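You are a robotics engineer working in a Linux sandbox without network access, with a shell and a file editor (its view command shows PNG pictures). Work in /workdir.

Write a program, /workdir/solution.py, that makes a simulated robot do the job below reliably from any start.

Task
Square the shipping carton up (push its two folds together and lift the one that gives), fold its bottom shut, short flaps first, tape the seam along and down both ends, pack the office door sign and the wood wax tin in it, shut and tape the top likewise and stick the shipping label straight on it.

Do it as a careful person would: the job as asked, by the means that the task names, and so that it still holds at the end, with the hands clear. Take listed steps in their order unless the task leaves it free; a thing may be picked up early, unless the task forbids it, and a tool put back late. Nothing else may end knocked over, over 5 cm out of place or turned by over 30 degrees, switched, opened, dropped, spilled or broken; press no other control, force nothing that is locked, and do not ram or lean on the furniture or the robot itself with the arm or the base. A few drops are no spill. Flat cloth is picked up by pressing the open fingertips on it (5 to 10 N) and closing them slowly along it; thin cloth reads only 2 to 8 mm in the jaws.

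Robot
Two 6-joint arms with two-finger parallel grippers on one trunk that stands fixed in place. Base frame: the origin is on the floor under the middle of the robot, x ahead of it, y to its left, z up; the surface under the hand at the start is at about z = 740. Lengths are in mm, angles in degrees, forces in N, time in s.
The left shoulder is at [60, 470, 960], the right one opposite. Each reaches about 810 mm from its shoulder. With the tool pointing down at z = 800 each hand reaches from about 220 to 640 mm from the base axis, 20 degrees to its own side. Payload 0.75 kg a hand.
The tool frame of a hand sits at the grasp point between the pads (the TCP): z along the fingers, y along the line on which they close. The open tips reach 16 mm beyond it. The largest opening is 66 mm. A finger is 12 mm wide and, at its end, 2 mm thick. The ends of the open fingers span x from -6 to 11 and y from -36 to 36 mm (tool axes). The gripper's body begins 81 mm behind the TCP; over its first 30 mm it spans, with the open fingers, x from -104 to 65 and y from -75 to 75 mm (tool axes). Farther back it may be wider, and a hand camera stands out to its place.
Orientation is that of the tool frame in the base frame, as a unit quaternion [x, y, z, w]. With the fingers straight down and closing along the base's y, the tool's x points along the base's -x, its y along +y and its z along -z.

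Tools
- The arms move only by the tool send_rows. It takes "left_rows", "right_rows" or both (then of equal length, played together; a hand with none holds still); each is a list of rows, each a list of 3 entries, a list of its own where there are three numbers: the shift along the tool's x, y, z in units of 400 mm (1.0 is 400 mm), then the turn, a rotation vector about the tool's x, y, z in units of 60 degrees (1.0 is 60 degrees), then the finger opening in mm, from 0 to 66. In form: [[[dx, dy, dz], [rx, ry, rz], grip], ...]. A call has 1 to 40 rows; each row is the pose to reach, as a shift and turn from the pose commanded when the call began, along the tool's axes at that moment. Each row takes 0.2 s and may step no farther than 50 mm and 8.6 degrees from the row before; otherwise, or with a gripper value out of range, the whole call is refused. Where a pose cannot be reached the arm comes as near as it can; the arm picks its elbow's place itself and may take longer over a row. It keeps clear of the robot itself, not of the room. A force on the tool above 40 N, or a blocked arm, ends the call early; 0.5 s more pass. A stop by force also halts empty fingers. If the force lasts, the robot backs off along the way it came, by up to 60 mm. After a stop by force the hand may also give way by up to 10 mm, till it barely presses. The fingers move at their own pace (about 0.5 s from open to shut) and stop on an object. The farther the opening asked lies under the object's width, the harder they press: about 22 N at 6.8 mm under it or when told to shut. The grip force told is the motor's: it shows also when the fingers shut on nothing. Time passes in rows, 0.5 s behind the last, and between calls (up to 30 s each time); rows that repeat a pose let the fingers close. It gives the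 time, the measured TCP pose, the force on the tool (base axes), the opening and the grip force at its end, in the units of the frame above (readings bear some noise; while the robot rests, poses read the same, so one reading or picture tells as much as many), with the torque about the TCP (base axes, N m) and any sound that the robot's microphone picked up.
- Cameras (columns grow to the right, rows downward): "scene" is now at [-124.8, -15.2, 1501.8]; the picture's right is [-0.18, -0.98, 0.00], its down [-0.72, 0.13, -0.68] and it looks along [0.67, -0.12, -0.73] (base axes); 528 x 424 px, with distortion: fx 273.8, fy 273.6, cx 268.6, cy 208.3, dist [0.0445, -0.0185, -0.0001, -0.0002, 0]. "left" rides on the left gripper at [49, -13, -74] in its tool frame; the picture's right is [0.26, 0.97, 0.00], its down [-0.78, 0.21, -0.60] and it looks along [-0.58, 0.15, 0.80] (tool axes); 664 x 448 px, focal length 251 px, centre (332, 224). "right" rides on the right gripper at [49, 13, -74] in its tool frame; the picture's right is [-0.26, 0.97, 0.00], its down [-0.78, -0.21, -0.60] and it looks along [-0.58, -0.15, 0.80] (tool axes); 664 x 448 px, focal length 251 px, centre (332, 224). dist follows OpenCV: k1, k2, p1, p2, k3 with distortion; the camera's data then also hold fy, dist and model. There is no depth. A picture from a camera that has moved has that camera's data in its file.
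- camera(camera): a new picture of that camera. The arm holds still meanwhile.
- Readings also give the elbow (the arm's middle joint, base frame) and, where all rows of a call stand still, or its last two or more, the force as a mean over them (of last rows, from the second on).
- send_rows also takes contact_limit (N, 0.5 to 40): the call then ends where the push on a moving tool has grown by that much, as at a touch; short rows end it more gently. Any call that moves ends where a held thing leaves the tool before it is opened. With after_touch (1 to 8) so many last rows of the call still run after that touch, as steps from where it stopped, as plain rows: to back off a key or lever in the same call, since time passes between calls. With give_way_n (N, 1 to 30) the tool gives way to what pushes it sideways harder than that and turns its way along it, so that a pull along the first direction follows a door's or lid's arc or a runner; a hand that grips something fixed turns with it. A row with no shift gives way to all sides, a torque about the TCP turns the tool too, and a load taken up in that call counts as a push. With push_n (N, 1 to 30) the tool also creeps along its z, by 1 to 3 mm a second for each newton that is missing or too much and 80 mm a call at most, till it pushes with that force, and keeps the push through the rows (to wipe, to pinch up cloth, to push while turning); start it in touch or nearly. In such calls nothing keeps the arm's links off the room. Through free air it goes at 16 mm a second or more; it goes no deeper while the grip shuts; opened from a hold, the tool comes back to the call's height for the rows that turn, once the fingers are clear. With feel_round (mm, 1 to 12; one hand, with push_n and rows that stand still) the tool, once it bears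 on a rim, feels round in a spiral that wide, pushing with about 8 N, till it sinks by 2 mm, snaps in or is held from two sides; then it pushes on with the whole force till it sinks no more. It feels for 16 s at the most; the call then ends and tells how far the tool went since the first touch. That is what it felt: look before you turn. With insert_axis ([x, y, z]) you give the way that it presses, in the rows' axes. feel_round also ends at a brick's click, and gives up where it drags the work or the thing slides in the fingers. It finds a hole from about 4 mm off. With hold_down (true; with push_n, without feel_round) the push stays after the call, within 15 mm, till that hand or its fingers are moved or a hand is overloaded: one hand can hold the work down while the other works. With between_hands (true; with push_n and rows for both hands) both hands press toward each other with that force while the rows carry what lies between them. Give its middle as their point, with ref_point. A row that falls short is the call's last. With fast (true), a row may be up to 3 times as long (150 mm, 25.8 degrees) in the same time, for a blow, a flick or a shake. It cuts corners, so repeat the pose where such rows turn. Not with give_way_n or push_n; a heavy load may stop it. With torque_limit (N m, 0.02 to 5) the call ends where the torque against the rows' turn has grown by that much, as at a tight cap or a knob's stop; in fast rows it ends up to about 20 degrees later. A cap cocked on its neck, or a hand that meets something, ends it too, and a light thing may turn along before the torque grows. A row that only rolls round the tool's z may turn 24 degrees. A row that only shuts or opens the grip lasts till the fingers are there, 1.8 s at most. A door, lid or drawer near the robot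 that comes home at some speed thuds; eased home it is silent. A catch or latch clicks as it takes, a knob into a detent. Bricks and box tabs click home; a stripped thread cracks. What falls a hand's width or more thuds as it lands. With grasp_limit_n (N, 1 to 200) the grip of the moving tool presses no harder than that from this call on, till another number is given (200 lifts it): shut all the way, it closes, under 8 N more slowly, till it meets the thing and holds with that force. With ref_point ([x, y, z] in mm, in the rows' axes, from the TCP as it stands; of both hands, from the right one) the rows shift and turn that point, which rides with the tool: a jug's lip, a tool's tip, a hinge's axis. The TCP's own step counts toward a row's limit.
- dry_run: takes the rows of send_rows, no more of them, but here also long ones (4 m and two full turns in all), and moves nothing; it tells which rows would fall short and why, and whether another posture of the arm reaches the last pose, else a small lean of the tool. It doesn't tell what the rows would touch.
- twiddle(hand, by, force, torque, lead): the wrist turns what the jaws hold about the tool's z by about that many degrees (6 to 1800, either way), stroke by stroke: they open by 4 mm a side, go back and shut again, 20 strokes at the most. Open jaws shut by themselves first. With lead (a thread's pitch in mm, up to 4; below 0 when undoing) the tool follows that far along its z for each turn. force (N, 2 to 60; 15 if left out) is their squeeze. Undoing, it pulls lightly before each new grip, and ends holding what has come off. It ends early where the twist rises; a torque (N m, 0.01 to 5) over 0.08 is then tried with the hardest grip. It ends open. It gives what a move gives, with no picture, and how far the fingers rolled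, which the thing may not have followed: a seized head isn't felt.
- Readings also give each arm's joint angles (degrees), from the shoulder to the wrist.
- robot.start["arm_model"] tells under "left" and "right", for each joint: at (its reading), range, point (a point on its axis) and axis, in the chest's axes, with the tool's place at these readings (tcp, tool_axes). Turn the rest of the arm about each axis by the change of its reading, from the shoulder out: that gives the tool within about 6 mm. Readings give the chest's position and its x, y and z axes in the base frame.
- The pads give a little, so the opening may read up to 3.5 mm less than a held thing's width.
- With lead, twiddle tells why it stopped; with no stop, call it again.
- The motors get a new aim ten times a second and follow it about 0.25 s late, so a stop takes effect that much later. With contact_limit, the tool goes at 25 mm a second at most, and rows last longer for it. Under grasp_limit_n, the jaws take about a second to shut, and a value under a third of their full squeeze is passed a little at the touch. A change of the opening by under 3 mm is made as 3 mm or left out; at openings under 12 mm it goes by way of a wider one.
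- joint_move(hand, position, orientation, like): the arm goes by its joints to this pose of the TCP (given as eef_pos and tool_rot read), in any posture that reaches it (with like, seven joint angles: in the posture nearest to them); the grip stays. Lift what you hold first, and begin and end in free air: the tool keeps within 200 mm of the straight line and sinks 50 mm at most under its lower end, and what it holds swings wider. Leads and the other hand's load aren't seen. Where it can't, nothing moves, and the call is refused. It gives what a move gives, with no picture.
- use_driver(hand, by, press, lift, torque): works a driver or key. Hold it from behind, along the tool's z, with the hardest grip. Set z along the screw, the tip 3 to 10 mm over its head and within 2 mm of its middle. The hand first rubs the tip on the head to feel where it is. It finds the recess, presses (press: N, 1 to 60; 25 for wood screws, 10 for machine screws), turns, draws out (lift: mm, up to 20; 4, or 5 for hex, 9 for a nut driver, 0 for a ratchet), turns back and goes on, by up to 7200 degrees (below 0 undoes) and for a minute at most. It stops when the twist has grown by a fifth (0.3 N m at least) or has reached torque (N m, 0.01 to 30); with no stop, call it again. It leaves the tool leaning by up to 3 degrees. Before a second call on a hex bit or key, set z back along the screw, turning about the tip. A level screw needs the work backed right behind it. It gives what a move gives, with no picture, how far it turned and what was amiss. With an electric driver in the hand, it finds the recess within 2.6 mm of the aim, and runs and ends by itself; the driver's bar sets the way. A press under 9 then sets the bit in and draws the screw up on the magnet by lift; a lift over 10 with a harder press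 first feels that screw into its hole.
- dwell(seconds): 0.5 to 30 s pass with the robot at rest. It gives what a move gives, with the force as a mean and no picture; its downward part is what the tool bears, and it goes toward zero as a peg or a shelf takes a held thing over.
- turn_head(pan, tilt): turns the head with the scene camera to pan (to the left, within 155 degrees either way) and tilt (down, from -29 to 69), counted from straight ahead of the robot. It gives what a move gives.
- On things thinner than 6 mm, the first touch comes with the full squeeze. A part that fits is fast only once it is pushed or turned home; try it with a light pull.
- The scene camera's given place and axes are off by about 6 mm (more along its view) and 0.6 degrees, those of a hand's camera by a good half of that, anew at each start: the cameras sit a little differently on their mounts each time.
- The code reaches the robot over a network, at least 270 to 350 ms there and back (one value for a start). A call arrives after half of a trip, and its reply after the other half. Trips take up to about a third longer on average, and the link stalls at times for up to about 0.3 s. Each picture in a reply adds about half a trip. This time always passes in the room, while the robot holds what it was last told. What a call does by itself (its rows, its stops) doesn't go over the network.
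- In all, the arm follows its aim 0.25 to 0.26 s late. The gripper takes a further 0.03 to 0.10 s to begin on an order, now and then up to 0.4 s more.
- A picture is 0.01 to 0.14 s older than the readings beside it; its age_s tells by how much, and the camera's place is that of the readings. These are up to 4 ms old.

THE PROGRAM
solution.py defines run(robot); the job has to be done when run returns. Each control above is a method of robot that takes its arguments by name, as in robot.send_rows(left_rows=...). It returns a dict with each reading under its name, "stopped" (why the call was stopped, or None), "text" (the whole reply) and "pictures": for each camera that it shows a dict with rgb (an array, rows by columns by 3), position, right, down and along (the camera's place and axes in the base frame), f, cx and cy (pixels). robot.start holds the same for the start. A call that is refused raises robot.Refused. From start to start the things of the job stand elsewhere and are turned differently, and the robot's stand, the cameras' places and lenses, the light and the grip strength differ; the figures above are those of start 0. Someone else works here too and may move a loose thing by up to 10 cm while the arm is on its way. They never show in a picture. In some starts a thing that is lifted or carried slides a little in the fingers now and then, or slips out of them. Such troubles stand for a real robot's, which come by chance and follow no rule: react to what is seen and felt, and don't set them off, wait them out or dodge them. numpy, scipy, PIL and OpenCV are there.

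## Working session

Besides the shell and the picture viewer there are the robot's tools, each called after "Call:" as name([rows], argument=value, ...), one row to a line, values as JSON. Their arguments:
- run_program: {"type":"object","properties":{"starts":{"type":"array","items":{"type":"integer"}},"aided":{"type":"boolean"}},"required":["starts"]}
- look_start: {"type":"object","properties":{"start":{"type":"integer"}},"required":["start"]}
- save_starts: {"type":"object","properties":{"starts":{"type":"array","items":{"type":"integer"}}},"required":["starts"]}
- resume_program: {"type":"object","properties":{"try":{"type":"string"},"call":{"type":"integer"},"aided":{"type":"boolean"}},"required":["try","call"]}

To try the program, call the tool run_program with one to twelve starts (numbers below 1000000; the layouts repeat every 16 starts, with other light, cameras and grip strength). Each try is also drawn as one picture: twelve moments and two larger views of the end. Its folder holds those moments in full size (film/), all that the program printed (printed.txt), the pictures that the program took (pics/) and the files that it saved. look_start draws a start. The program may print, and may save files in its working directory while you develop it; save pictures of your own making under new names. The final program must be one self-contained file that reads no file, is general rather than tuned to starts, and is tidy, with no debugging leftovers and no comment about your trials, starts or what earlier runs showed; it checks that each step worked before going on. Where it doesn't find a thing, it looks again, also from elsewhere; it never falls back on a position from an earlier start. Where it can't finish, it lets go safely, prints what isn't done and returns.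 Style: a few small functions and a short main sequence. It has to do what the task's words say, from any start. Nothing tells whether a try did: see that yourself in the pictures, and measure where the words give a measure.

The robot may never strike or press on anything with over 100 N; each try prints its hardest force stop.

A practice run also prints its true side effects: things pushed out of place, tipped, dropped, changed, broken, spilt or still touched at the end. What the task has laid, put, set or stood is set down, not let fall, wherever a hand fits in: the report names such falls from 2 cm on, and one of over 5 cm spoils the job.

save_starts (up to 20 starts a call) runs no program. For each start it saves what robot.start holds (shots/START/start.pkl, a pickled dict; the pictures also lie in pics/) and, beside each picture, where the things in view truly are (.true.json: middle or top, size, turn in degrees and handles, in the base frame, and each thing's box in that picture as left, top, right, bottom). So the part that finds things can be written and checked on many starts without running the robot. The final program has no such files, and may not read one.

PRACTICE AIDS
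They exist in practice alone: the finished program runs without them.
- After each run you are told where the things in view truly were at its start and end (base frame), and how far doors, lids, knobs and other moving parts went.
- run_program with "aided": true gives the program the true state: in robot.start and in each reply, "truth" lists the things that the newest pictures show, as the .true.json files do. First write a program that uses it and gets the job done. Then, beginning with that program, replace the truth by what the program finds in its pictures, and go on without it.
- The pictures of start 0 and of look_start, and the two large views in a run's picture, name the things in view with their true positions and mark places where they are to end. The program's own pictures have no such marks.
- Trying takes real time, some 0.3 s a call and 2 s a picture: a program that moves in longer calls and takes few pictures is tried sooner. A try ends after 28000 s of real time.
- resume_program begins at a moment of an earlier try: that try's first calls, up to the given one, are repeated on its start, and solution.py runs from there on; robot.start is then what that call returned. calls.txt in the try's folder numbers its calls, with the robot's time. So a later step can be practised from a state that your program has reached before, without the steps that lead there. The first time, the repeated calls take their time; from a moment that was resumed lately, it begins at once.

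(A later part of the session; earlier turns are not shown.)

```bash
cd /workdir/runs; ls 091_start50 091_start50/film; ls 091_start50/pics | wc -l; ls 091_start50/pics | tail -20; tail -30 091_start51/calls.txt | cut -c1-220; cat ../dev/vision.py | sed -n 1,302p
```

```text
091_start50:
calls.txt
film
film.png
pics
printed.txt
solution.py

091_start50/film:
00_0s.png
01_365s.png
02_810s.png
03_1000s.png
04_1123s.png
05_1309s.png
06_1492s.png
07_1524s.png
08_1586s.png
09_1710s.png
10_1870s.png
11_1901s.png
286
737_scene.json
737_scene.png
741_scene.json
741_scene.png
747_scene.json
747_scene.png
748_scene.json
748_scene.png
751_right.json
751_right.png
763_right.json
763_right.png
764_scene.json
764_scene.png
798_right.json
798_right.png
800_scene.json
800_scene.png
810_scene.json
810_scene.png
362 866.2 s camera
363 868.1 s send_rows
364 868.5 s camera
365 871.0 s send_rows
366 871.4 s camera
367 874.9 s send_rows
368 875.3 s camera
369 877.6 s send_rows
370 878.0 s camera
371 879.7 s send_rows
372 881.6 s send_rows
373 883.0 s send_rows
374 884.9 s send_rows
375 887.6 s send_rows
376 888.0 s camera
377 890.3 s send_rows
378 890.6 s camera
379 892.6 s send_rows
380 892.9 s camera
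381 895.5 s send_rows
382 895.9 s camera
383 899.4 s send_rows
384 899.7 s camera
385 902.1 s send_rows
386 902.5 s camera
387 904.2 s send_rows
388 906.1 s send_rows
389 907.6 s send_rows
390 909.5 s send_rows
391 912.1 s send_rows


# ---------------------------------------------------------------- vision

def level_grid(xs, ys, z):
    xs, ys = np.meshgrid(xs, ys)
    return np.dstack([xs, ys, np.full(xs.shape, z)])


PLATE = 185.0
TABLE_TINT = V(.865, .985, 1.15)
TABLE_TOP = level_grid(np.arange(330, 650, 5), np.arange(-500, 340, 5), TABLE).reshape(-1, 3)


class View:
    """A picture with the place and axes of its camera, and its colours."""

    def __init__(self, picture, name, q, error, gains=None):
        self.name, self.q = name, q
        self.given = V(*picture['position']), np.column_stack([picture[way] for way in ('right', 'down', 'along')])
        self.eye, self.axes = true_camera(self, error)
        self.focal, self.centre = V(picture['f'], picture.get('fy', picture['f'])), V(picture['cx'], picture['cy'])
        self.dist = picture.get('dist', np.zeros(5))
        rgb = cv2.GaussianBlur(picture['rgb'].astype(np.float32), (0, 0), .6)
        self.gains = self.white_balance(rgb) if gains is None else gains
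        r, g, b = (rgb * self.gains).astype(np.float32).transpose(2, 0, 1)
        warm, red, light = (r - b) / (r + b + 20), (r - g) / (r + g + 20), (r + g + b) / 3
        rosy, table = (r - 2 * g + b) / (np.minimum(r + g, 150) + 30), (warm < -.05) & (light > 35)
        bare = self.at(light, TABLE_TOP)[self.at(table, TABLE_TOP) > .9]
        usual = np.median(bare) if len(bare) > 50 else 120
        white = (light > min(1.35 * usual, 225)) & (abs(warm) < .09)
        self.warm, self.light, self.table = warm, light, table
        self.colours = {
            'card': (r - b, (warm > .07) & (red < .2), table),
            'wood': (r - b, (warm > .12) & (red > .15) & (red < .33), table),
            'gun': (r - b, (warm > .2) & (red > .17), warm < .15),
            'red': (rosy * 200, rosy > .19, rosy < .19),
            'lid': (g - b, (warm > .01) & (red < .085) & (light > .9 * usual), warm < .01),
            'paper': (light, white, ~white),
        }

    def white_balance(self, rgb):
        """The gains that give the bluest part of the table top its known tint."""
        seen = np.column_stack([self.at(rgb[..., k], TABLE_TOP) for k in range(3)])
        seen = seen[(seen.sum(1) > 150) & (seen.max(1) < 245)]
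        if len(seen) < 100:
            return np.ones(3)
        warm = seen[:, 0] / seen[:, 2]
        tint = np.median(seen[warm < np.percentile(warm, 45)], 0)
        return np.clip(TABLE_TINT * tint.mean() / tint, .85, 1.15)

    def sees(self, points):
        return (points - self.eye) @ self.axes

    def pixels(self, seen):
        xy = seen[..., :2] / np.maximum(seen[..., 2:], 1)
        r2 = np.minimum((xy ** 2).sum(-1, keepdims=True), 2.5)
        return self.centre + self.focal * xy * (1 + r2 * (self.dist[0] + r2 * (self.dist[1] + r2 * self.dist[4])))

    def sample(self, image, pixels):
        return map_coordinates(image.astype(np.float32), [pixels[..., 1], pixels[..., 0]], order=1)

    def at(self, image, points):
        return self.sample(image, self.pixels(self.sees(points)))

    def shadow(self, points, z):
        """Where the lines of sight to these points meet a level plane."""
        return (self.eye + (points - self.eye) * (z - self.eye[2]) / (points[:, 2:] - self.eye[2]))[:, :2]

    def fit(self, colour, shape, guess, spread, radii):
        x, (count,) = refine([self], colour, lambda x: [[self.sees(solid) for solid in shape(x)]], guess, spread, radii)
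        return x, count

    def bears_out(self, colour, solids):
        """The share of the solids' outline that is an edge of their colour.

        Gaps, slivers and what the robot's own plate hides don't count.
        """
        contrast, inside, _ = self.colours[colour]
        seen, body = [self.sees(solid) for solid in solids], np.zeros(inside.shape, np.uint8)
        for solid in seen:
            cv2.fillConvexPoly(body, cv2.convexHull(self.pixels(solid).round().astype(np.int32)), 1)
        weights, normals = self.outline(seen)
        within, beyond = (self.pixels(weights @ np.vstack(seen)) + normals * k for k in (-2, 2))
        body = binary_fill_holes(body)
        counts = (self.sample(body, within * 1.5 - beyond / 2) > .9) & (self.sample(body, beyond) < .5)
        counts &= self.shadow(weights @ np.vstack(solids), TABLE)[:, 0] > PLATE + 45
        falls = self.sample(contrast / (self.light + 20), within) / 2 > self.sample(contrast / (self.light + 20), beyond)
        return self.sample(inside, within) @ (falls & counts) / (counts.sum() + 1)

    def outline(self, solids):
        """Points on the outline of convex solids (camera axes), as weights of their corners, and the outward ways."""
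        flat = [self.focal * s[:, :2] / np.maximum(s[:, 2:], 1) for s in solids]
        starts = np.cumsum([0] + [len(s) for s in solids])
        hulls, samples, normals = [], [], []
        for s, xy, start in zip(solids, flat, starts):
            if s[:, 2].min() < 8:
                continue
            ring = cv2.convexHull(xy.astype(np.float32), returnPoints=False).ravel()
            sides = xy[np.roll(ring, -1)] - xy[ring]
            lengths = np.hypot(*sides.T)
            out = sides[:, ::-1] * V(1, -1) / np.maximum(lengths, 1e-6)[:, None]
            hulls.append((out, (out * xy[ring]).sum(1)))
            for i, j, length, n in zip(ring, np.roll(ring, -1), lengths, out):
                count = min(int(length / 2.5 + .7), 20)
                samples += [(start + i, start + j, (k + .5) / count) for k in range(count)]
                normals += [n] * count
        weights, normals = np.zeros((len(samples), starts[-1])), np.reshape(normals, (-1, 2))
        for row, (i, j, t) in zip(weights, samples):
            row[[i, j]] = 1 - t, t
        seen = weights @ np.vstack(solids)
        free = np.ones(len(seen), bool)
        for step in (.03, 3):
            probe = self.focal * seen[:, :2] / seen[:, 2:] + normals * step
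            for out, limit in hulls:
                free &= (probe @ out.T - limit).max(1) > 0
        return weights[free], normals[free]

    def edges(self, solids, colour, radius):
        """The outline's points for which the picture shows an edge nearby, their outward ways and the edges' pixels."""
        contrast, inside, outside = self.colours[colour]
        weights, normals = self.outline(solids)
        steps = np.arange(-radius - 3, radius + 3.1, .5)
        line = self.pixels(weights @ np.vstack(solids))[:, None] + normals[:, None] * steps[:, None]
        fall = -gaussian_filter1d(self.sample(contrast, line), 1.2, order=1)
        fits = (self.sample(inside, line[:, 2:-10]) > .5) & (self.sample(outside, line[:, 11:-1]) > .5)
        peak = (fall[:, 6:-6] >= fall[:, 5:-7]) & (fall[:, 6:-6] > fall[:, 7:-5])
        score = fall[:, 6:-6] * fits * peak / (1 + (steps[6:-6] / radius) ** 2)
        found = np.flatnonzero(score.max(1, initial=0) > 1)
        k = score[found].argmax(1) + 6
        before, top, after = (fall[found, k + i] for i in (-1, 0, 1))
        shift = (before - after) / (before - 2 * top + after) / 4
        return weights[found], normals[found], line[found, k] + normals[found] * shift[:, None]


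def refine(views, colour, seen, guess, spread, radii):
    """Fits the values x, known to lie about spread from the guess, so that the outlines seen(x) meet the edges.

    seen(x) gives the solids in each view's camera axes. Also returns the number of edge points met in each view.
    """
    x, spread = V(*guess), V(*spread)
    for radius in radii:
        marks = [view.edges(solids, colour, radius) for view, solids in zip(views, seen(x))]

        def offsets(x):
            return [((view.pixels(weights @ np.vstack(solids)) - pixels) * normals).sum(1)
                    for view, solids, (weights, normals, pixels) in zip(views, seen(x), marks)]

        error = np.concatenate(offsets(x))
        slopes = np.column_stack([np.concatenate(offsets(x + nudge / 100)) - error for nudge in np.diag(spread)]) * 100
        step = np.zeros(len(x))
        for scale in np.geomspace(radius, max(radius / 6, .5), 8):
            trusted = slopes.T / (1 + ((error + slopes @ step) / scale) ** 2) / max(scale, 1.5) ** 2
            step = -np.linalg.solve(trusted @ slopes + np.eye(len(x)), trusted @ error + (x - guess) / spread)
        x = x + step * spread
    return x, [int((abs(e) < 1).sum()) for e in offsets(x)]


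def search(view, colour, shape, guess, reach, turns, cell=3):
    """Where, within reach of the guess (x, y, yaw, ...), the shape best covers its colour, and how well (up to 1)."""
    _, inside, outside = view.colours[colour]
    corners = np.vstack(shape(guess))
    z = corners[:, 2].mean()

    def shadow(points):
        return view.shadow(points, z) - guess[:2]

    size, far = int(np.hypot(*shadow(corners).T).max() / cell * 1.1) + 6, int(reach / cell)
    grid = np.arange(-size - far, size + far + 1) * cell
    score = view.at(inside * 1. - outside, level_grid(guess[0] + grid, guess[1] + grid, z))
    best = -1, guess
    for turn in turns:
        x = V(*guess[:2], guess[2] + turn, *guess[3:])
        mask = np.zeros((2 * size + 1,) * 2, np.float32)
        for solid in shape(x):
            cv2.fillConvexPoly(mask, cv2.convexHull((shadow(solid) / cell + size).round().astype(np.int32)), 1)
        stencil = 2 * mask - cv2.dilate(mask, np.ones((9, 9)))
        _, match, _, place = cv2.minMaxLoc(cv2.matchTemplate(score, stencil / abs(stencil).sum(), cv2.TM_CCORR))
        x[:2] += (V(*place) - far) * cell
        best = max(best, (match, x), key=lambda option: option[0])
    return best


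# ---------------------------------------------------------------- shapes

def block(origin, *spans):
    """The corners of a block, given as (axis, from, to) three times."""
    (a, *da), (b, *db), (c, *dc) = spans
    return np.array([origin + a * i + b * j + c * k for i in da for j in db for k in dc])


def drum(centre, radius, *heights):
    ring = np.array([bearing(a) for a in range(0, 360, 15)]) * radius * 1.005
    return np.vstack([centre + ring + Z * z for z in heights])


def carton(shear, upper, lower):
    """Walls and flaps about the carton's middle: x along its length, z along its tube.

    The flaps' angles count inward, in the order: at -y, +x, +y, -x.
    """
    long, short = X * 110, bearing(shear) * 75
    folds = [-long - short, long - short, long + short, short - long]
    solids = []
    for k in range(4):
        middle, half = (folds[k] + folds[k - 3]) / 2, (110, 75)[k % 2]
        along = (folds[k - 3] - middle) / half
        out = V(along[1], -along[0], 0)
        solids.append(block(middle, (along, -half, half), (out, 0, 4), (Z, -50.5, 50.5)))
        for up, angle in ((Z, upper[k]), (-Z, lower[k])):
            way, face = up * cos(angle) - out * sin(angle), out * cos(angle) + up * sin(angle)
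            solids.append(block(middle + out * 2 + up * (50.5, 46.8)[k % 2],
                                (along, 3 - half, half - 3), (way, 0, 76), (face, -2, 2)))
    return solids


def placed(solids, x, z=TABLE):
    return [solid @ rot(Z, x[2]).T + V(x[0], x[1], z) for solid in solids]


def lying(x):
    """The carton on a long wall: that wall's middle and yaw, and the shear."""
    centre = V(75 * cos(x[3]), 0, 4 + 75 * sin(x[3]))
    return placed([solid @ rot(X, 90).T + centre for solid in carton(x[3], [0] * 4, [0] * 4)], x)


def flat_carton(x):
    return lying(V(*x[:3], 2))


def inverted(x):
    """The carton standing on its open flaps: middle, yaw, shear and the upper flaps' angles."""
    return placed(carton(x[3], x[4:8], [0] * 4), x, TABLE + 126.5)


def upright(x):
    """The carton on its shut bottom: middle, yaw, shear and the top flaps' angles."""
    return placed(carton(x[3], x[4:8], [90] * 4), x, TABLE + 52.5)


def sign_shape(x):
    return placed([block(0, (X, -75, 75), (Y, -22.5, 22.5), (Z, 0, 24))], x)


def tin_shape(x):
    return placed([drum(0, 24, 26)], x)


def bevelled(x0, x1, y0, y1, z0, z1):
    return np.vstack([block(0, (X, x0, x1), (Y, y0 + k, y1 - k), (Z, z0 + 3 - k, z1 - 3 + k)) for k in (0, 3)])


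GUN_BODY = [drum(V(38, 8, 0), 54, -24, 25), bevelled(-151, -22, -28, -6.5, -15, 16)]
GUN_RED = [drum(V(41, 9, 0), 38.7, 21), bevelled(-152, -22, -28, -8.6, -14, 13)]


def gun_shape(x):
    return placed(GUN_BODY, x, TABLE + 29)


def label_shape(z, slope=0, ends=(-57, 57)):
    """The shape of the label at a height: flat, or the stretch of it that slopes down from the fingertips."""
    return lambda x: placed([block(0, (X * cos(slope) - Z * sin(slope), *ends), (Y, -38, 38), (Z, 0, .2))], x, z)


# ---------------------------------------------------------------- calibration

SURVEY = {'left': [(300, 230, 930), (430, 120, 1000), (270, 60, 1040), (400, 10, 900),
                   (450, 200, 920), (330, -40, 960), (260, 130, 900), (380, 90, 1060)],
          'right': [(300, -130, 930), (450, -250, 1000), (280, -330, 1040), (440, -440, 900),
                    (420, -150, 920), (330, -420, 960), (250, -230, 900), (420, -300, 1060)]}


def survey_pose(hand, k, target):
    """A pose from which the hand's camera sees the target past the fingers, rolled further for each k."""
    p = V(*SURVEY[hand][k])
    q = inverse(hand, p, frame(target - p, Y), 1)
    R = forward(hand, V(*q[:5], 42 * k - 147))[1] @ rot(Y, 12)
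    return (p, R, 0) if ease(hand, [(p, R)]) > 6 else None


def true_camera(view, error):
    """Where a picture was truly taken from, given the camera's error and, for a hand's camera, its arm's."""
    eye, axes = view.given
    if view.name in HANDS:
        (p, R), (p2, R2) = forward(view.name, view.q), forward(view.name, view.q + error[6:12])
        eye, axes = p2 + error[12:] + R2 @ R.T @ (eye - p), R2 @ R.T @ axes
    return eye + axes @ error[:3], axes @ turn_by(error[3:6])


def solve_errors(views, flat):
    """The errors of the cameras and arms that make all views agree on the flat carton, and the edge points met."""
    def errors(x):
        return {'scene': x[3:9], 'left': x[9:24], 'right': x[24:]}

    def seen(x):
        solids, cameras = flat_carton(x), [true_camera(view, errors(x)[view.name]) for view in views]
        return [[(solid - eye) @ axes for solid in solids] for eye, axes in cameras]

    spread = [30, 30, 3, 6, 6, 9, .6, .6, .6] + [3, 3, 4, .4, .4, .4, .6, .4, .4, 2.5, 2.5, 3.5, 4, 4, 3] * 2
    x, counts = refine(views, 'card', seen, np.r_[flat, np.zeros(36)], spread, (50, 35, 20, 10, 5, 3, 2))
    return errors(x), counts
```

View /workdir/runs/091_start50/film.png

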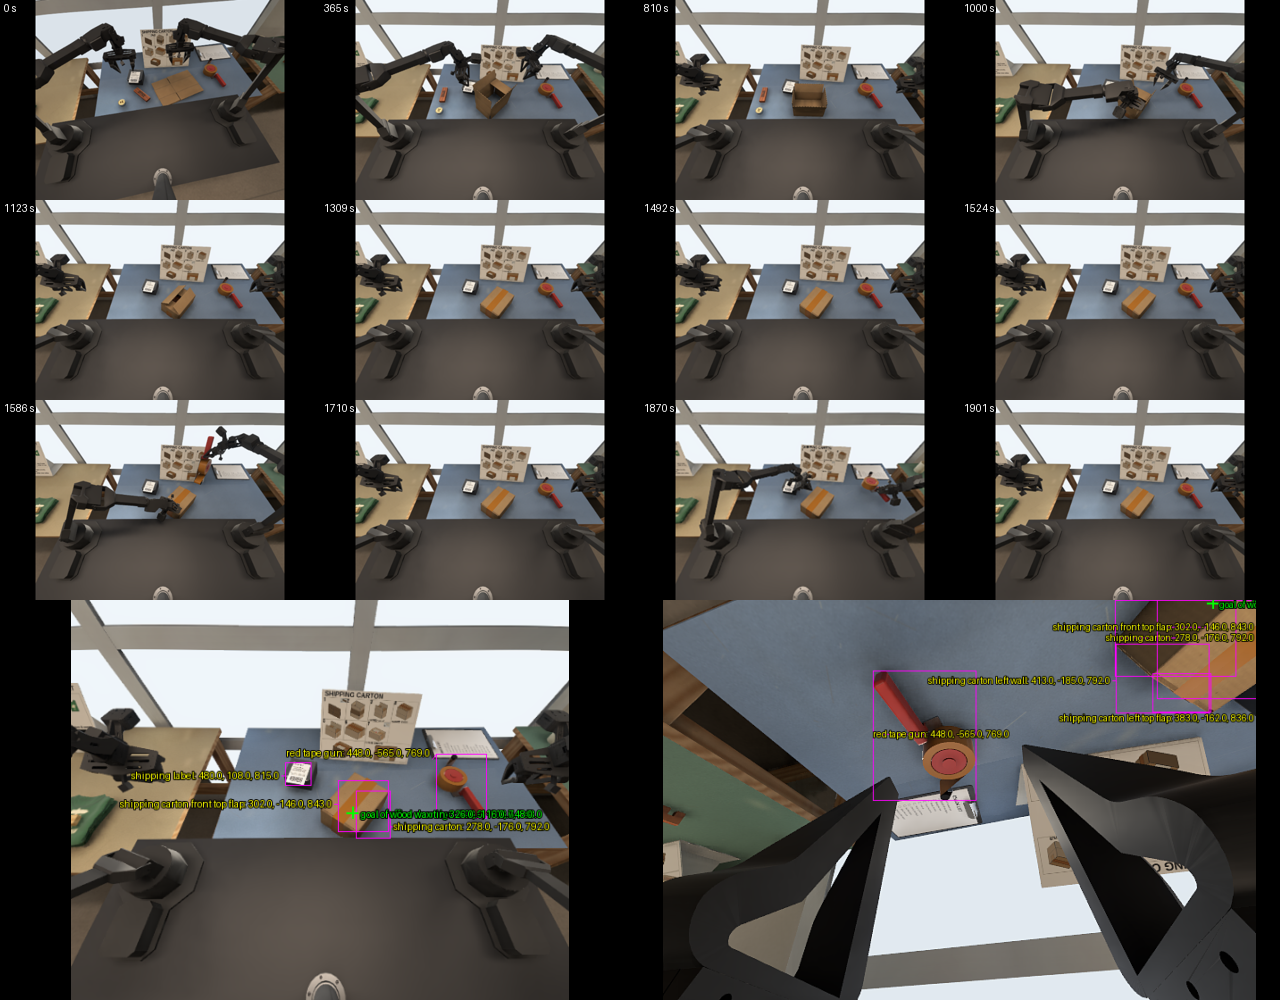

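```bash
cd /workdir/runs; ls 091_start50/pics | grep png | tr '\n' ' ' | cut -c1200-; echo; ls 091_start51/pics | grep png | tail -50 | tr '\n' ' '; echo; ls 091_start53/pics | grep png | tail -50| tr '\n' ' '; cat 091_start50/pics/810_scene.json | head -c 900; cat ../dev/ld.py; cat ../dev/mont.py
```

```text
png 427_scene.png 440_scene.png 441_scene.png 445_scene.png 459_scene.png 460_scene.png 461_scene.png 465_scene.png 482_scene.png 483_scene.png 486_scene.png 493_scene.png 497_scene.png 503_scene.png 504_scene.png 507_right.png 516_right.png 517_scene.png 552_right.png 553_scene.png 563_scene.png 569_scene.png 570_scene.png 574_scene.png 580_scene.png 581_scene.png 584_right.png 596_right.png 597_scene.png 632_right.png 633_scene.png 643_scene.png 649_scene.png 650_scene.png 652_scene.png 659_scene.png 663_scene.png 669_scene.png 670_scene.png 673_right.png 683_right.png 684_scene.png 719_right.png 720_scene.png 730_scene.png 736_scene.png 737_scene.png 741_scene.png 747_scene.png 748_scene.png 751_right.png 763_right.png 764_scene.png 798_right.png 800_scene.png 810_scene.png 

194_scene.png 195_scene.png 198_scene.png 210_scene.png 211_scene.png 214_scene.png 222_scene.png 225_scene.png 239_scene.png 240_scene.png 244_scene.png 259_scene.png 260_scene.png 261_scene.png 265_scene.png 283_scene.png 284_scene.png 287_scene.png 294_scene.png 298_scene.png 304_scene.png 305_scene.png 308_right.png 319_right.png 320_scene.png 365_scene.png 366_scene.png 368_right.png 370_right.png 372_right.png 374_right.png 376_right.png 382_scene.png 384_right.png 386_right.png 388_right.png 390_right.png 392_right.png 398_scene.png 400_right.png 402_right.png 404_right.png 406_right.png 408_right.png 414_scene.png 416_right.png 418_right.png 420_right.png 422_right.png 424_right.png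 
228_scene.png 229_scene.png 230_scene.png 234_scene.png 252_scene.png 253_scene.png 256_scene.png 263_scene.png 267_scene.png 273_scene.png 274_scene.png 277_right.png 294_scene.png 295_scene.png 297_scene.png 304_scene.png 308_scene.png 314_scene.png 315_scene.png 317_right.png 319_right.png 321_right.png 323_right.png 325_right.png 333_scene.png 334_scene.png 337_scene.png 344_scene.png 348_scene.png 354_scene.png 355_scene.png 357_right.png 359_right.png 361_right.png 363_right.png 365_right.png 373_scene.png 374_scene.png 376_scene.png 383_scene.png 385_scene.png 392_scene.png 396_scene.png 402_scene.png 403_scene.png 405_right.png 407_right.png 409_right.png 411_right.png 413_right.png {"position": [-130.5, -0.1, 1492.1], "right": [-0.0005, -1.0, 0.0], "down": [-0.8093, 0.0004, -0.5874], "along": [0.5874, -0.0003, -0.8093], "f": 227.1, "cx": 268.6, "cy": 208.3, "fy": 226.9, "dist": [0.0445, -0.0185, -0.0001, -0.0002, 0], "model": "radial", "age_s": 0.027}import sys,glob,json,pickle,os,time; sys.path.insert(0,'/workdir/dev')
exec(''.join(open('/workdir/dev/'+p).read() for p in open('/workdir/dev/parts.txt').read().split()))
exec('def draw'+open('/workdir/dev/vt.py').read().split('def draw')[1])
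np.set_printoptions(precision=1,suppress=True,linewidth=170)
def load(run,only=None,ns=None,steps=None):
    run=sorted(glob.glob('/workdir/runs/'+run))[-1] if '/' not in run else run
    out=[]
    for n,name,c,arms,truth,x in pickle.load(open(run+'/pics.pkl','rb')):
        if only and name not in only or ns and n not in ns or steps and x['step'] not in steps: continue
        c=dict(c); c['rgb']=cv2.imread(run+'/p%03d_%s.png'%(n,name))[:,:,::-1]
        v=View(c,name,arms[name]['q'] if name in HANDS else None,x['errors'][name],x['gains']); v.rgb=c['rgb']; v.n=n; v.arms=arms; v.th={t['name']:t for t in truth or []}; v.x=x; v.run=run
        b=x['bench']['box']; v.box=b and Pose(*b); out.append(v)
    return out
import sys
from PIL import Image, ImageDraw
def mont(files,out='/tmp/m.png',cols=2,scale=1.0):
    ims=[Image.open(f).convert('RGB') for f in files]
    w=int(max(i.width for i in ims)*scale);h=int(max(i.height for i in ims)*scale)
    W=Image.new('RGB',(w*cols,h*((len(ims)+cols-1)//cols)))
    for k,(im,f) in enumerate(zip(ims,files)):
        im=im.resize((int(im.width*scale),int(im.height*scale)),Image.LANCZOS)
        ImageDraw.Draw(im).text((3,3),f.split('/')[-1],fill=(255,255,0))
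        W.paste(im,((k%cols)*w,(k//cols)*h))
    W.save(out)
if __name__=='__main__':
    mont(sys.argv[4:],sys.argv[1],int(sys.argv[2]),float(sys.argv[3]))
```

View /workdir/runs/091_start51/film.png

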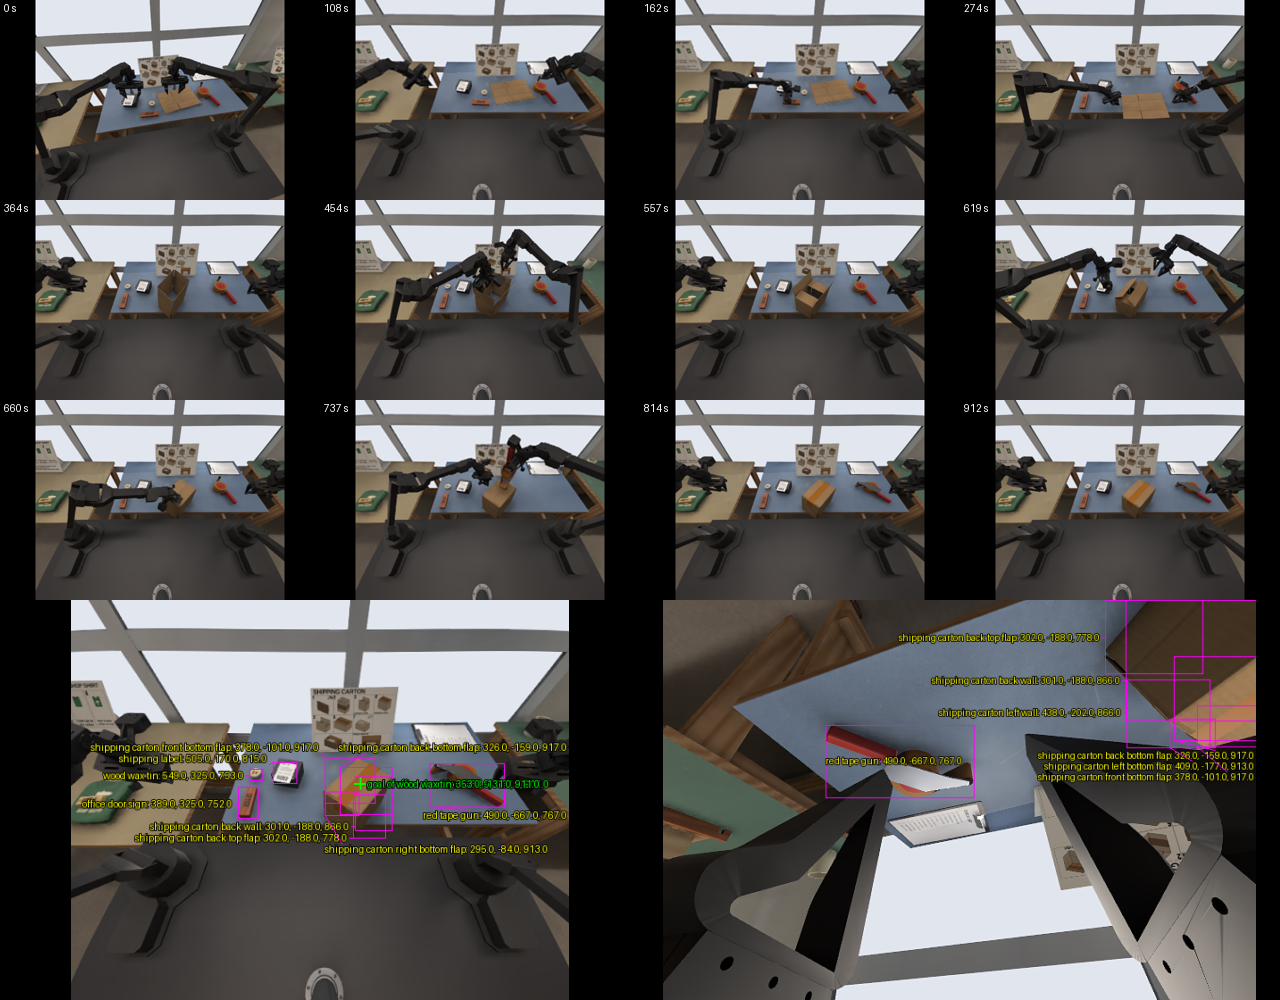

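```bash
cd /workdir/runs; python3 - <<'E'
from PIL import Image, ImageDraw
fs=['091_start50/pics/%d_scene.png'%n for n in (504,563,643,730,810)]+['091_start48/pics/'+sorted(f for f in __import__('os').listdir('091_start48/pics') if f.endswith('scene.png'))[-1]]
W=Image.new('RGB',(1500,1000))
for k,f in enumerate(fs):
    im=Image.open(f).convert('RGB').crop((245,170,355,270)).resize((500,455),Image.BICUBIC); ImageDraw.Draw(im).text((3,3),f,fill=(255,255,0)); W.paste(im,(k%3*500,k//3*460))
W.save('/tmp/m1.png')
E
python3 ../dev/mont.py /tmp/m2.png 3 0.8 091_start51/pics/{365_scene,368_right,372_right}.png 091_start53/pics/{277_right,294_scene,317_right}.png; sed -n 245,275p 091_start53/calls.txt | tr '\n' ';'; echo; sed -n 318,336p 091_start51/calls.txt | tr '\n' ';'
```

```text
245 601.4 s send_rows;246 601.7 s camera;247 603.4 s send_rows;248 605.0 s send_rows;249 606.0 s send_rows;250 607.1 s send_rows;251 608.9 s send_rows;252 612.5 s send_rows;253 613.9 s send_rows;254 616.6 s send_rows;255 618.2 s send_rows;256 621.0 s send_rows;257 622.1 s joint_move;258 623.2 s joint_move;259 628.8 s send_rows;260 634.5 s send_rows;261 636.1 s send_rows;262 636.5 s camera;263 637.2 s camera;264 643.4 s send_rows;265 643.7 s camera;266 645.8 s send_rows;267 646.8 s send_rows;268 647.9 s send_rows;269 650.7 s send_rows;270 654.2 s send_rows;271 659.9 s send_rows;272 660.2 s camera;273 666.4 s send_rows;274 672.4 s send_rows;275 674.1 s send_rows;
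318 793.7 s send_rows;319 795.4 s send_rows;320 797.4 s send_rows;321 799.1 s send_rows;322 801.0 s send_rows;323 802.1 s joint_move;324 803.2 s joint_move;325 808.7 s send_rows;326 812.9 s send_rows;327 813.3 s camera;328 814.1 s camera;329 816.5 s send_rows;330 816.8 s camera;331 818.7 s send_rows;332 819.1 s camera;333 821.6 s send_rows;334 822.0 s camera;335 825.5 s send_rows;336 825.9 s camera;
```

View /tmp/m1.png

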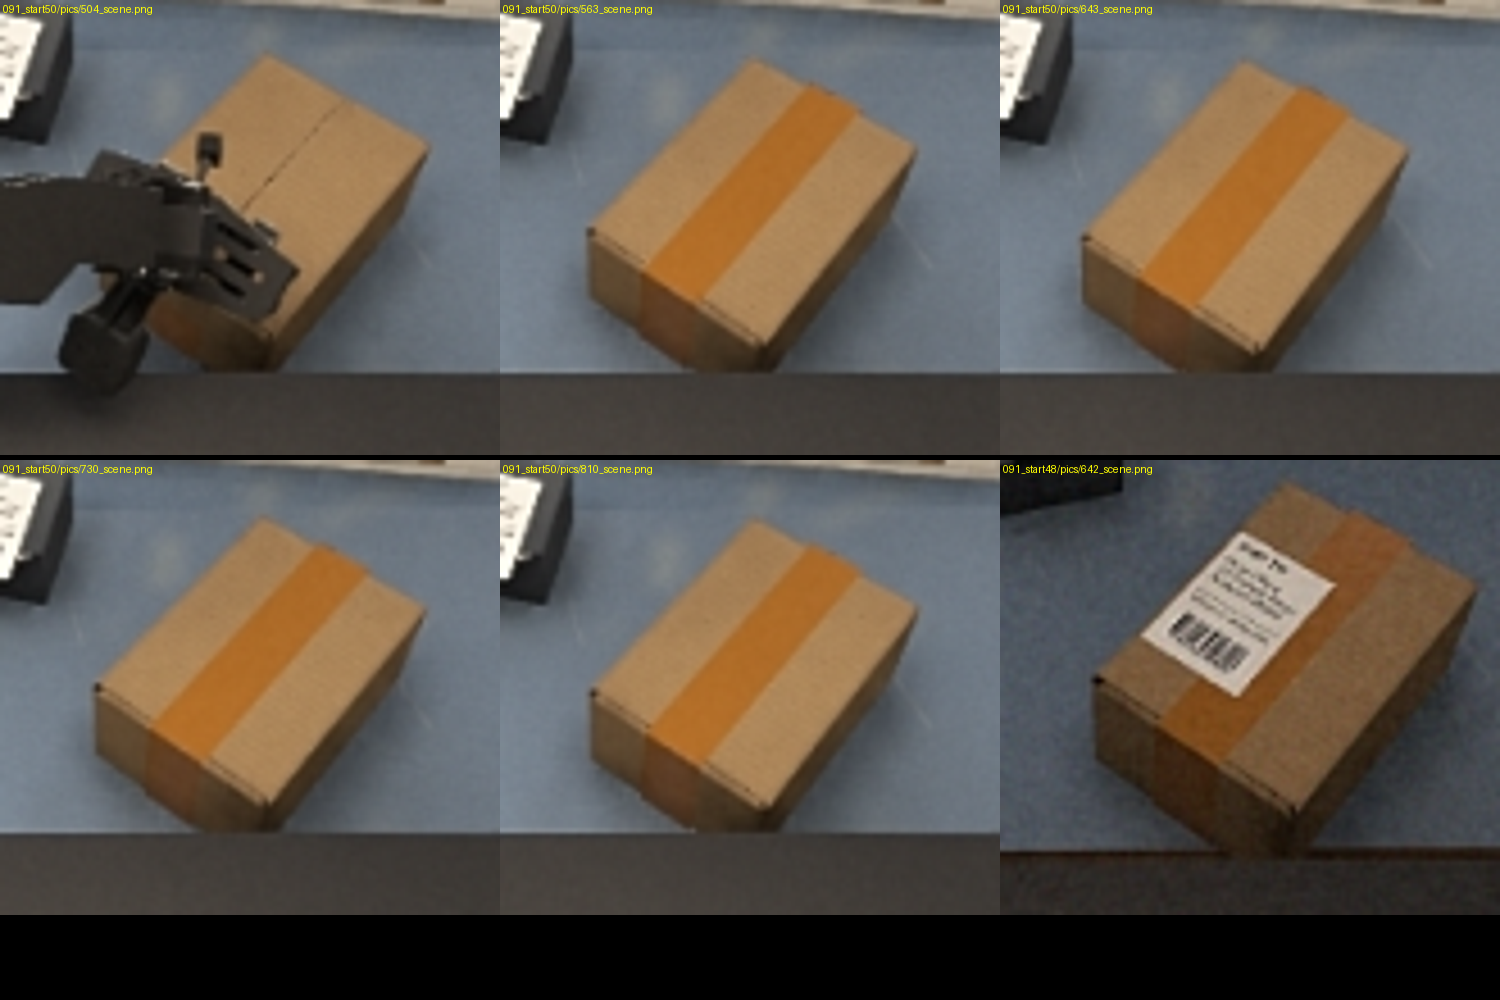

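View /tmp/m2.png

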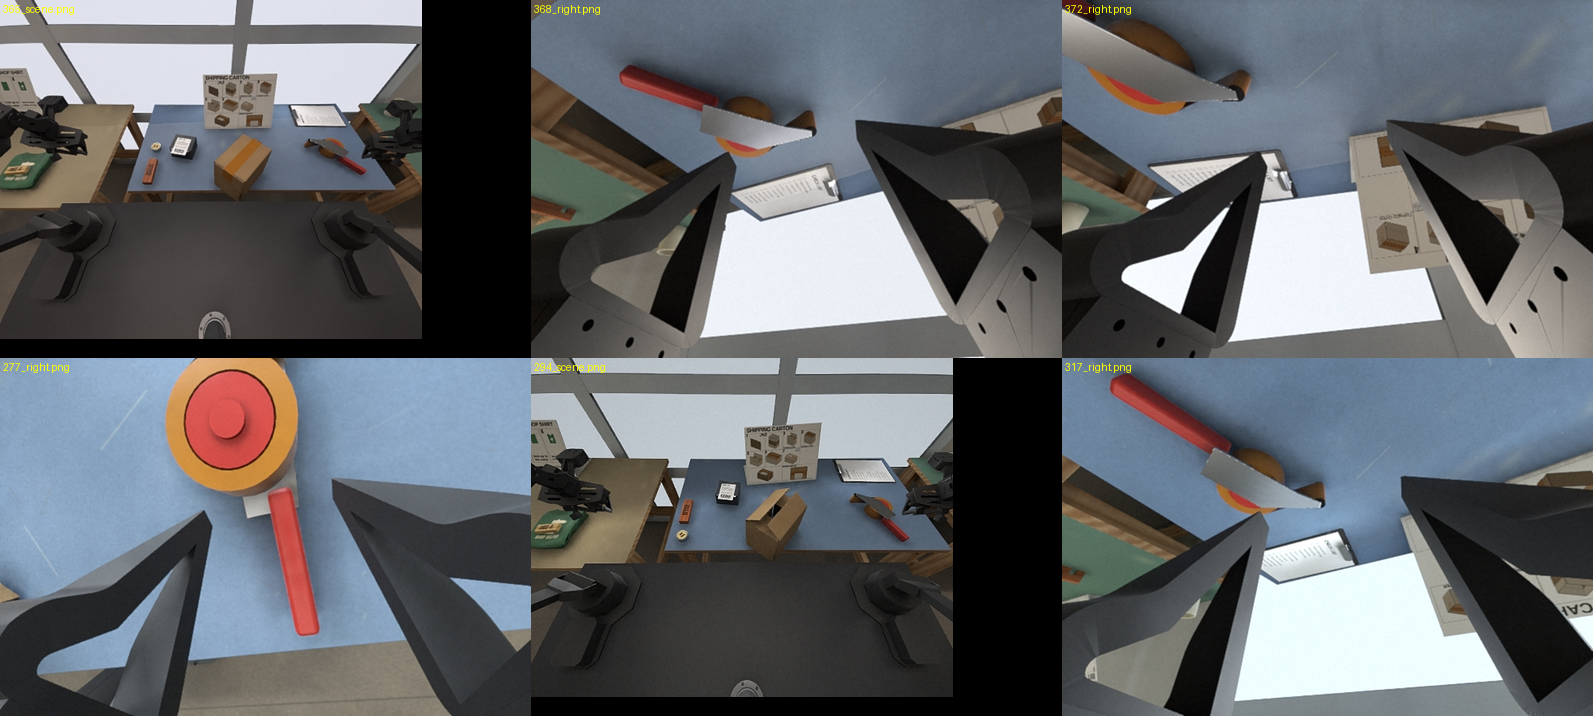

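```bash
cd /workdir; sed -n 20,190p dev/core.py; sed -n 90,160p dev/dbg.py
```

```text
# ---------------------------------------------------------------- geometry

def V(*a):
    return np.array(a, float)


def norm(v):
    return float(np.linalg.norm(v))


def unit(v):
    return np.asarray(v, float) / norm(v)


def cos(deg):
    return np.cos(np.radians(deg))


def sin(deg):
    return np.sin(np.radians(deg))


def wrap(deg, period=360):
    return (deg + period / 2) % period - period / 2


def heading(v):
    return float(np.degrees(np.arctan2(v[1], v[0])))


def bearing(deg):
    return V(cos(deg), sin(deg), 0)


def turn_by(vec):
    return cv2.Rodrigues(np.radians(np.asarray(vec, float)))[0]


def turn_of(R):
    return np.degrees(Rotation.from_matrix(R).as_rotvec())


def rot(axis, deg):
    return turn_by(unit(axis) * deg)


def frame(z, y):
    """Tool axes with the fingers along z, closing as nearly along y as can be."""
    z = unit(z)
    y = unit(y - z * (y @ z))
    return np.column_stack([np.cross(y, z), y, z])


class Pose:
    """A place with level axes: u at the heading yaw, v to its left, z up."""

    def __init__(self, x, y, yaw, z=TABLE):
        self.o, self.yaw = V(x, y, z), float(yaw)
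        self.u, self.v = bearing(yaw), bearing(yaw + 90)

    def __call__(self, u, v=0.0, z=0.0):
        return self.o + self.u * u + self.v * v + Z * z

    @property
    def values(self):
        return V(*self.o[:2], self.yaw)

    def at(self, z):
        return Pose(*self.values, z)

    def raised(self, by):
        return self.at(self.o[2] + by)

    def turned(self, by):
        return Pose(*self.o[:2], self.yaw + by, self.o[2])

    def toward(self, other, t):
        x, y, z = self.o + (other.o - self.o) * t
        return Pose(x, y, self.yaw + (other.yaw - self.yaw) * t, z)

    def near(self, other, mm, degrees):
        return norm((self.o - other.o)[:2]) < mm and abs(wrap(self.yaw - other.yaw, 180)) < degrees

    def local(self, points):
        return (np.asarray(points) - self.o) @ np.column_stack([self.u, self.v, Z])

    def outline(self, u0, u1, v0, v1):
        corners = [self(u0, v0), self(u1, v0), self(u1, v1), self(u0, v1), self(u0, v0)]
        return np.vstack([np.linspace(a, b, int(norm(b - a) / 15) + 2) for a, b in zip(corners, corners[1:])])

    def gap(self, points, u0, u1, v0, v1):
        """Distance of the nearest point from a rectangle; negative inside."""
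        u, v = self.local(points).T[:2]
        du, dv = np.maximum(u0 - u, u - u1), np.maximum(v0 - v, v - v1)
        return float((np.hypot(np.maximum(du, 0), np.maximum(dv, 0)) + np.minimum(np.maximum(du, dv), 0)).min())


# ---------------------------------------------------------------- arm model

SHOULDER = {'left': V(60, 470, 960), 'right': V(60, -470, 960)}
MIRROR = {'left': -1, 'right': 1}
FLANGE = frame(X, Y)
REACH = 602.0
STIFFNESS = V(1.5, 4.5, 3.5, 1.0, 2.5, 0.2)
LOW, HIGH = V(-170, -100, 20, -172, -102, -172), V(170, 68.5, 170, 172, 123, 172)


def links(hand, q):
    """Elbow, wrist, TCP and tool axes at the joint angles q."""
    s = MIRROR[hand]
    waist = rot(Z, s * q[0])
    elbow = SHOULDER[hand] + waist @ rot(Y, q[1]) @ V(60, 0, 300)
    R = waist @ rot(Y, q[1] + q[2] - 90)
    wrist = elbow + 300 * R[:, 0]
    R = R @ rot(X, s * q[3]) @ rot(Y, q[4]) @ rot(X, s * q[5])
    return elbow, wrist, wrist + 200 * R[:, 0], R @ FLANGE


def forward(hand, q):
    return links(hand, q)[2:]


def inverse(hand, p, R, bend):
    """Joint angles for a tool pose, with the wrist bent down (bend 1) or up (-1); beyond reach, for the nearest."""
    s, w = MIRROR[hand], p - 200 * R[:, 2] - SHOULDER[hand]
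    d, upper, kink = np.clip(norm(w), 50, REACH), np.hypot(60, 300), np.arctan2(60, 300)
    q0 = heading(w)
    q1 = np.degrees(np.arctan2(norm(w[:2]), w[2]) - np.arccos((upper ** 2 + d * d - 9e4) / (2 * upper * d)) - kink)
    q2 = 180 - np.degrees(np.arccos((upper ** 2 + 9e4 - d * d) / (600 * upper)) - kink)
    M = (rot(Z, q0) @ rot(Y, q1 + q2 - 90)).T @ R @ FLANGE.T
    a, b, c = np.degrees([np.arctan2(bend * M[1, 0], -bend * M[2, 0]), np.arccos(np.clip(M[0, 0], -1, 1)),
                          np.arctan2(bend * M[0, 1], bend * M[0, 2])])
    return V(s * q0, q1, q2, s * a, bend * b, s * c)


def spare_reach(hand, p, R):
    return REACH - norm(p - 200 * R[:, 2] - SHOULDER[hand])


def ease(hand, poses):
    """How far (degrees, or twice as many mm) a path stays from the arm's limits and from a straight wrist."""
    least, last = 99.0, None
    for p, R, *_ in poses:
        q = inverse(hand, p, R, 1)
        if last is not None and np.abs(q - last).max() > 170:
            return -50
        least, last = min(least, spare_reach(hand, p, R) / 2, (q - LOW).min(), (HIGH - q).min(), q[4] - 8), q
    return least


def loaded(hand, p, R, *loads):
    """The pose to command so that the soft arm stands at (p, R) while it exerts these (force, point) loads."""
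    q, torque = inverse(hand, p, R, 1), np.zeros(6)
    p, R = forward(hand, q)
    for k, nudge in enumerate(np.eye(6) * .1):
        p2, R2 = forward(hand, q + nudge)
        torque[k] = sum(force @ (p2 + R2 @ R.T @ (point - p) - point) for force, point in loads) / np.radians(100)
    return forward(hand, q + torque / STIFFNESS)


def reaching(hand, point, R, grip=None, ahead=TIP, force=None):
    """The waypoint with the fingertips at the point, exerting that force. Far out, the hand leans to its shoulder."""
    for _ in range(30):
        if spare_reach(hand, point - ahead * R[:, 2], R) > 14:
            break
        R = rot(np.cross(R[:, 2], point - SHOULDER[hand]), 1) @ R
    p = point - ahead * R[:, 2]
    return (p, R, grip) if force is None else (*loaded(hand, p, R, (force, point)), grip)
_TN={'door sign':'office door sign','wax tin':'wood wax tin','tape gun':'red tape gun','label':'shipping label'}
_sight=Thing.sight
def sight(self,view,guess,reach,turns,shape=None):
    p=_sight(self,view,guess,reach,turns,shape); t=T(_TN[self.name]); m=search(view,self.colour,shape or self.shape,guess,reach,turns if len(self.turns)>1 else [0])[0]
    P_('   SIGHT',self.name,view.name,'%.2f'%m,p and I_(p.values),'err '+str(V(*(p.o[:2]-t['centre'][:2]),wrap(p.yaw-t['yaw']-90*(self.name=='label'),180)*(self.name!='wax tin'))) if p and t else t and t['centre'])
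    return p
Thing.sight=sight
_sg=sight_grip
def sight_grip(bot,bench):
    try: return _sg(bot,bench)
    finally:
        g=T('red tape gun'); e=''
        if g:
            (p,R),(A,pt)=bot.right.pose,gun_grip(bench.grip); e=R.T@(p-R@A.T@pt-V(*g['centre']))
        P_('   GRIP',bench.grip,e)
_go=Taper.go
def troller(self):
    g,c=T('red tape gun'),T('shipping carton inside')
    if not(g and c and g.get('handles')): return ''
    b=self.bench.box; tb=Pose(*c['top'][:2],b.yaw+wrap(c['yaw']-b.yaw,180),b.o[2]); R=self.bot.right.pose[1]@gun_grip(self.bench.grip)[0].T
    d=unit(V(*g['centre'])-V(*g['handles'][0])); n=unit(R[:,2]-d*(d@R[:,2])); x=rot(n,-10.2)@d; y=np.cross(n,x)
    return 'true %s slope %.0f box %s'%(I_(tb.local(V(*g['centre'])+x*141.5-y*50.5)),np.degrees(np.arctan2(-x[2],x@tb.u)),I_([*b.local(tb.o)[:2],tb.yaw-b.yaw]))
def go(self,*a,**k):
    h=len(self.bot.heard); r=_go(self,*a,**k); P_('   roller',I_(a),I_(r),troller(self),'F'+I_(self.bot.right.force@np.column_stack([self.bench.box.u,self.bench.box.v,Z])),'w%.0f'%self.bot.right.width,self.bot.heard[h:]); return r
Taper.go=go
CAMP={'left':V(49,-13,-74),'right':V(49,13,-74)}
def camaxes(h):
    s=1 if h=='left' else -1
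    a=unit(V(-.58,.15*s,.8)); r=unit(V(.26*s,.97,0)); r=unit(r-a*(r@a)); return np.column_stack([r,np.cross(a,r),a])
def dview(h,eye,target,up):
    a=unit(target-eye); r=unit(np.cross(a,up)); R=np.column_stack([r,np.cross(a,r),a])@camaxes(h).T
    return eye-R@CAMP[h],R
def look(b,h,eye,target):
    opts=[]
    for a in range(0,360,30):
        d=unit(target-eye); up=rot(d,a)@unit(np.cross(d,Y+X*.1)); p=dview(h,eye,target,up); opts.append((min(ease(h,[p]),20)+min(p[0][2]-TIP-780,0)+min((p[0]+p[1]@V(-104,0,-95))[2]-800,0)-norm(turn_of(p[1].T@b.arms[h].aim[1]))/30,p))
    e,p=max(opts,key=lambda o:o[0])
    if e>-3: b.fly(**{h:p}); b.view(h); b.move(**{h:(b.arms[h].aim[0]+Z*80,)})
def run(robot):
    global TRIES; TRIES=globals().get('DEVTRIES',3)
    st=robot.start; extra=0
    if 'left_eef_pos' not in st:
        st=robot.dwell(seconds=.5); extra=1; r0=robot
        class W:
            start=st
            def __getattr__(s,k): return getattr(r0,k)
        robot=W()
    bot=Bot(robot); bench=_D.bench=Bench(bot); _D.truth=st.get('truth')
    if globals().get('RESUME'):
        arms,bot.errors,bot.gains,s,_D.n,_D.step=_pk.loads(_b64.b64decode(RESUME)); _D.n+=extra; _restore(bench,s)
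        for h in HANDS: bot.arms[h].__dict__.update(arms[h])
    steps=plan(bench); out=[]
    try:
        if 'exp' in globals(): exp(bot,bench); globals().setdefault('LAST',0)
        while _D.step<min(len(steps),globals().get('LAST',99)):
            name,step,*args=steps[_D.step]; _mark(bot,bench); P_('=== %d %s #%d %.0fs'%(_D.step,name,_D.n,_D.t))
            def logged(*a):
                try: step(*a)
                except Trouble as t: P_('*** TROUBLE',t); raise
            if not persist(bot,bench,logged,*args): print('FAILED at',name); P_('*** FAILED'); break
            _D.step+=1
    except Exception:
        P_(_tb.format_exc()); print(_tb.format_exc()[-600:])
    _mark(bot,bench); P_('=== end %d #%d %.0fs'%(_D.step,_D.n,_D.t)); print('step',_D.step,'%.0fs'%_D.t)
```

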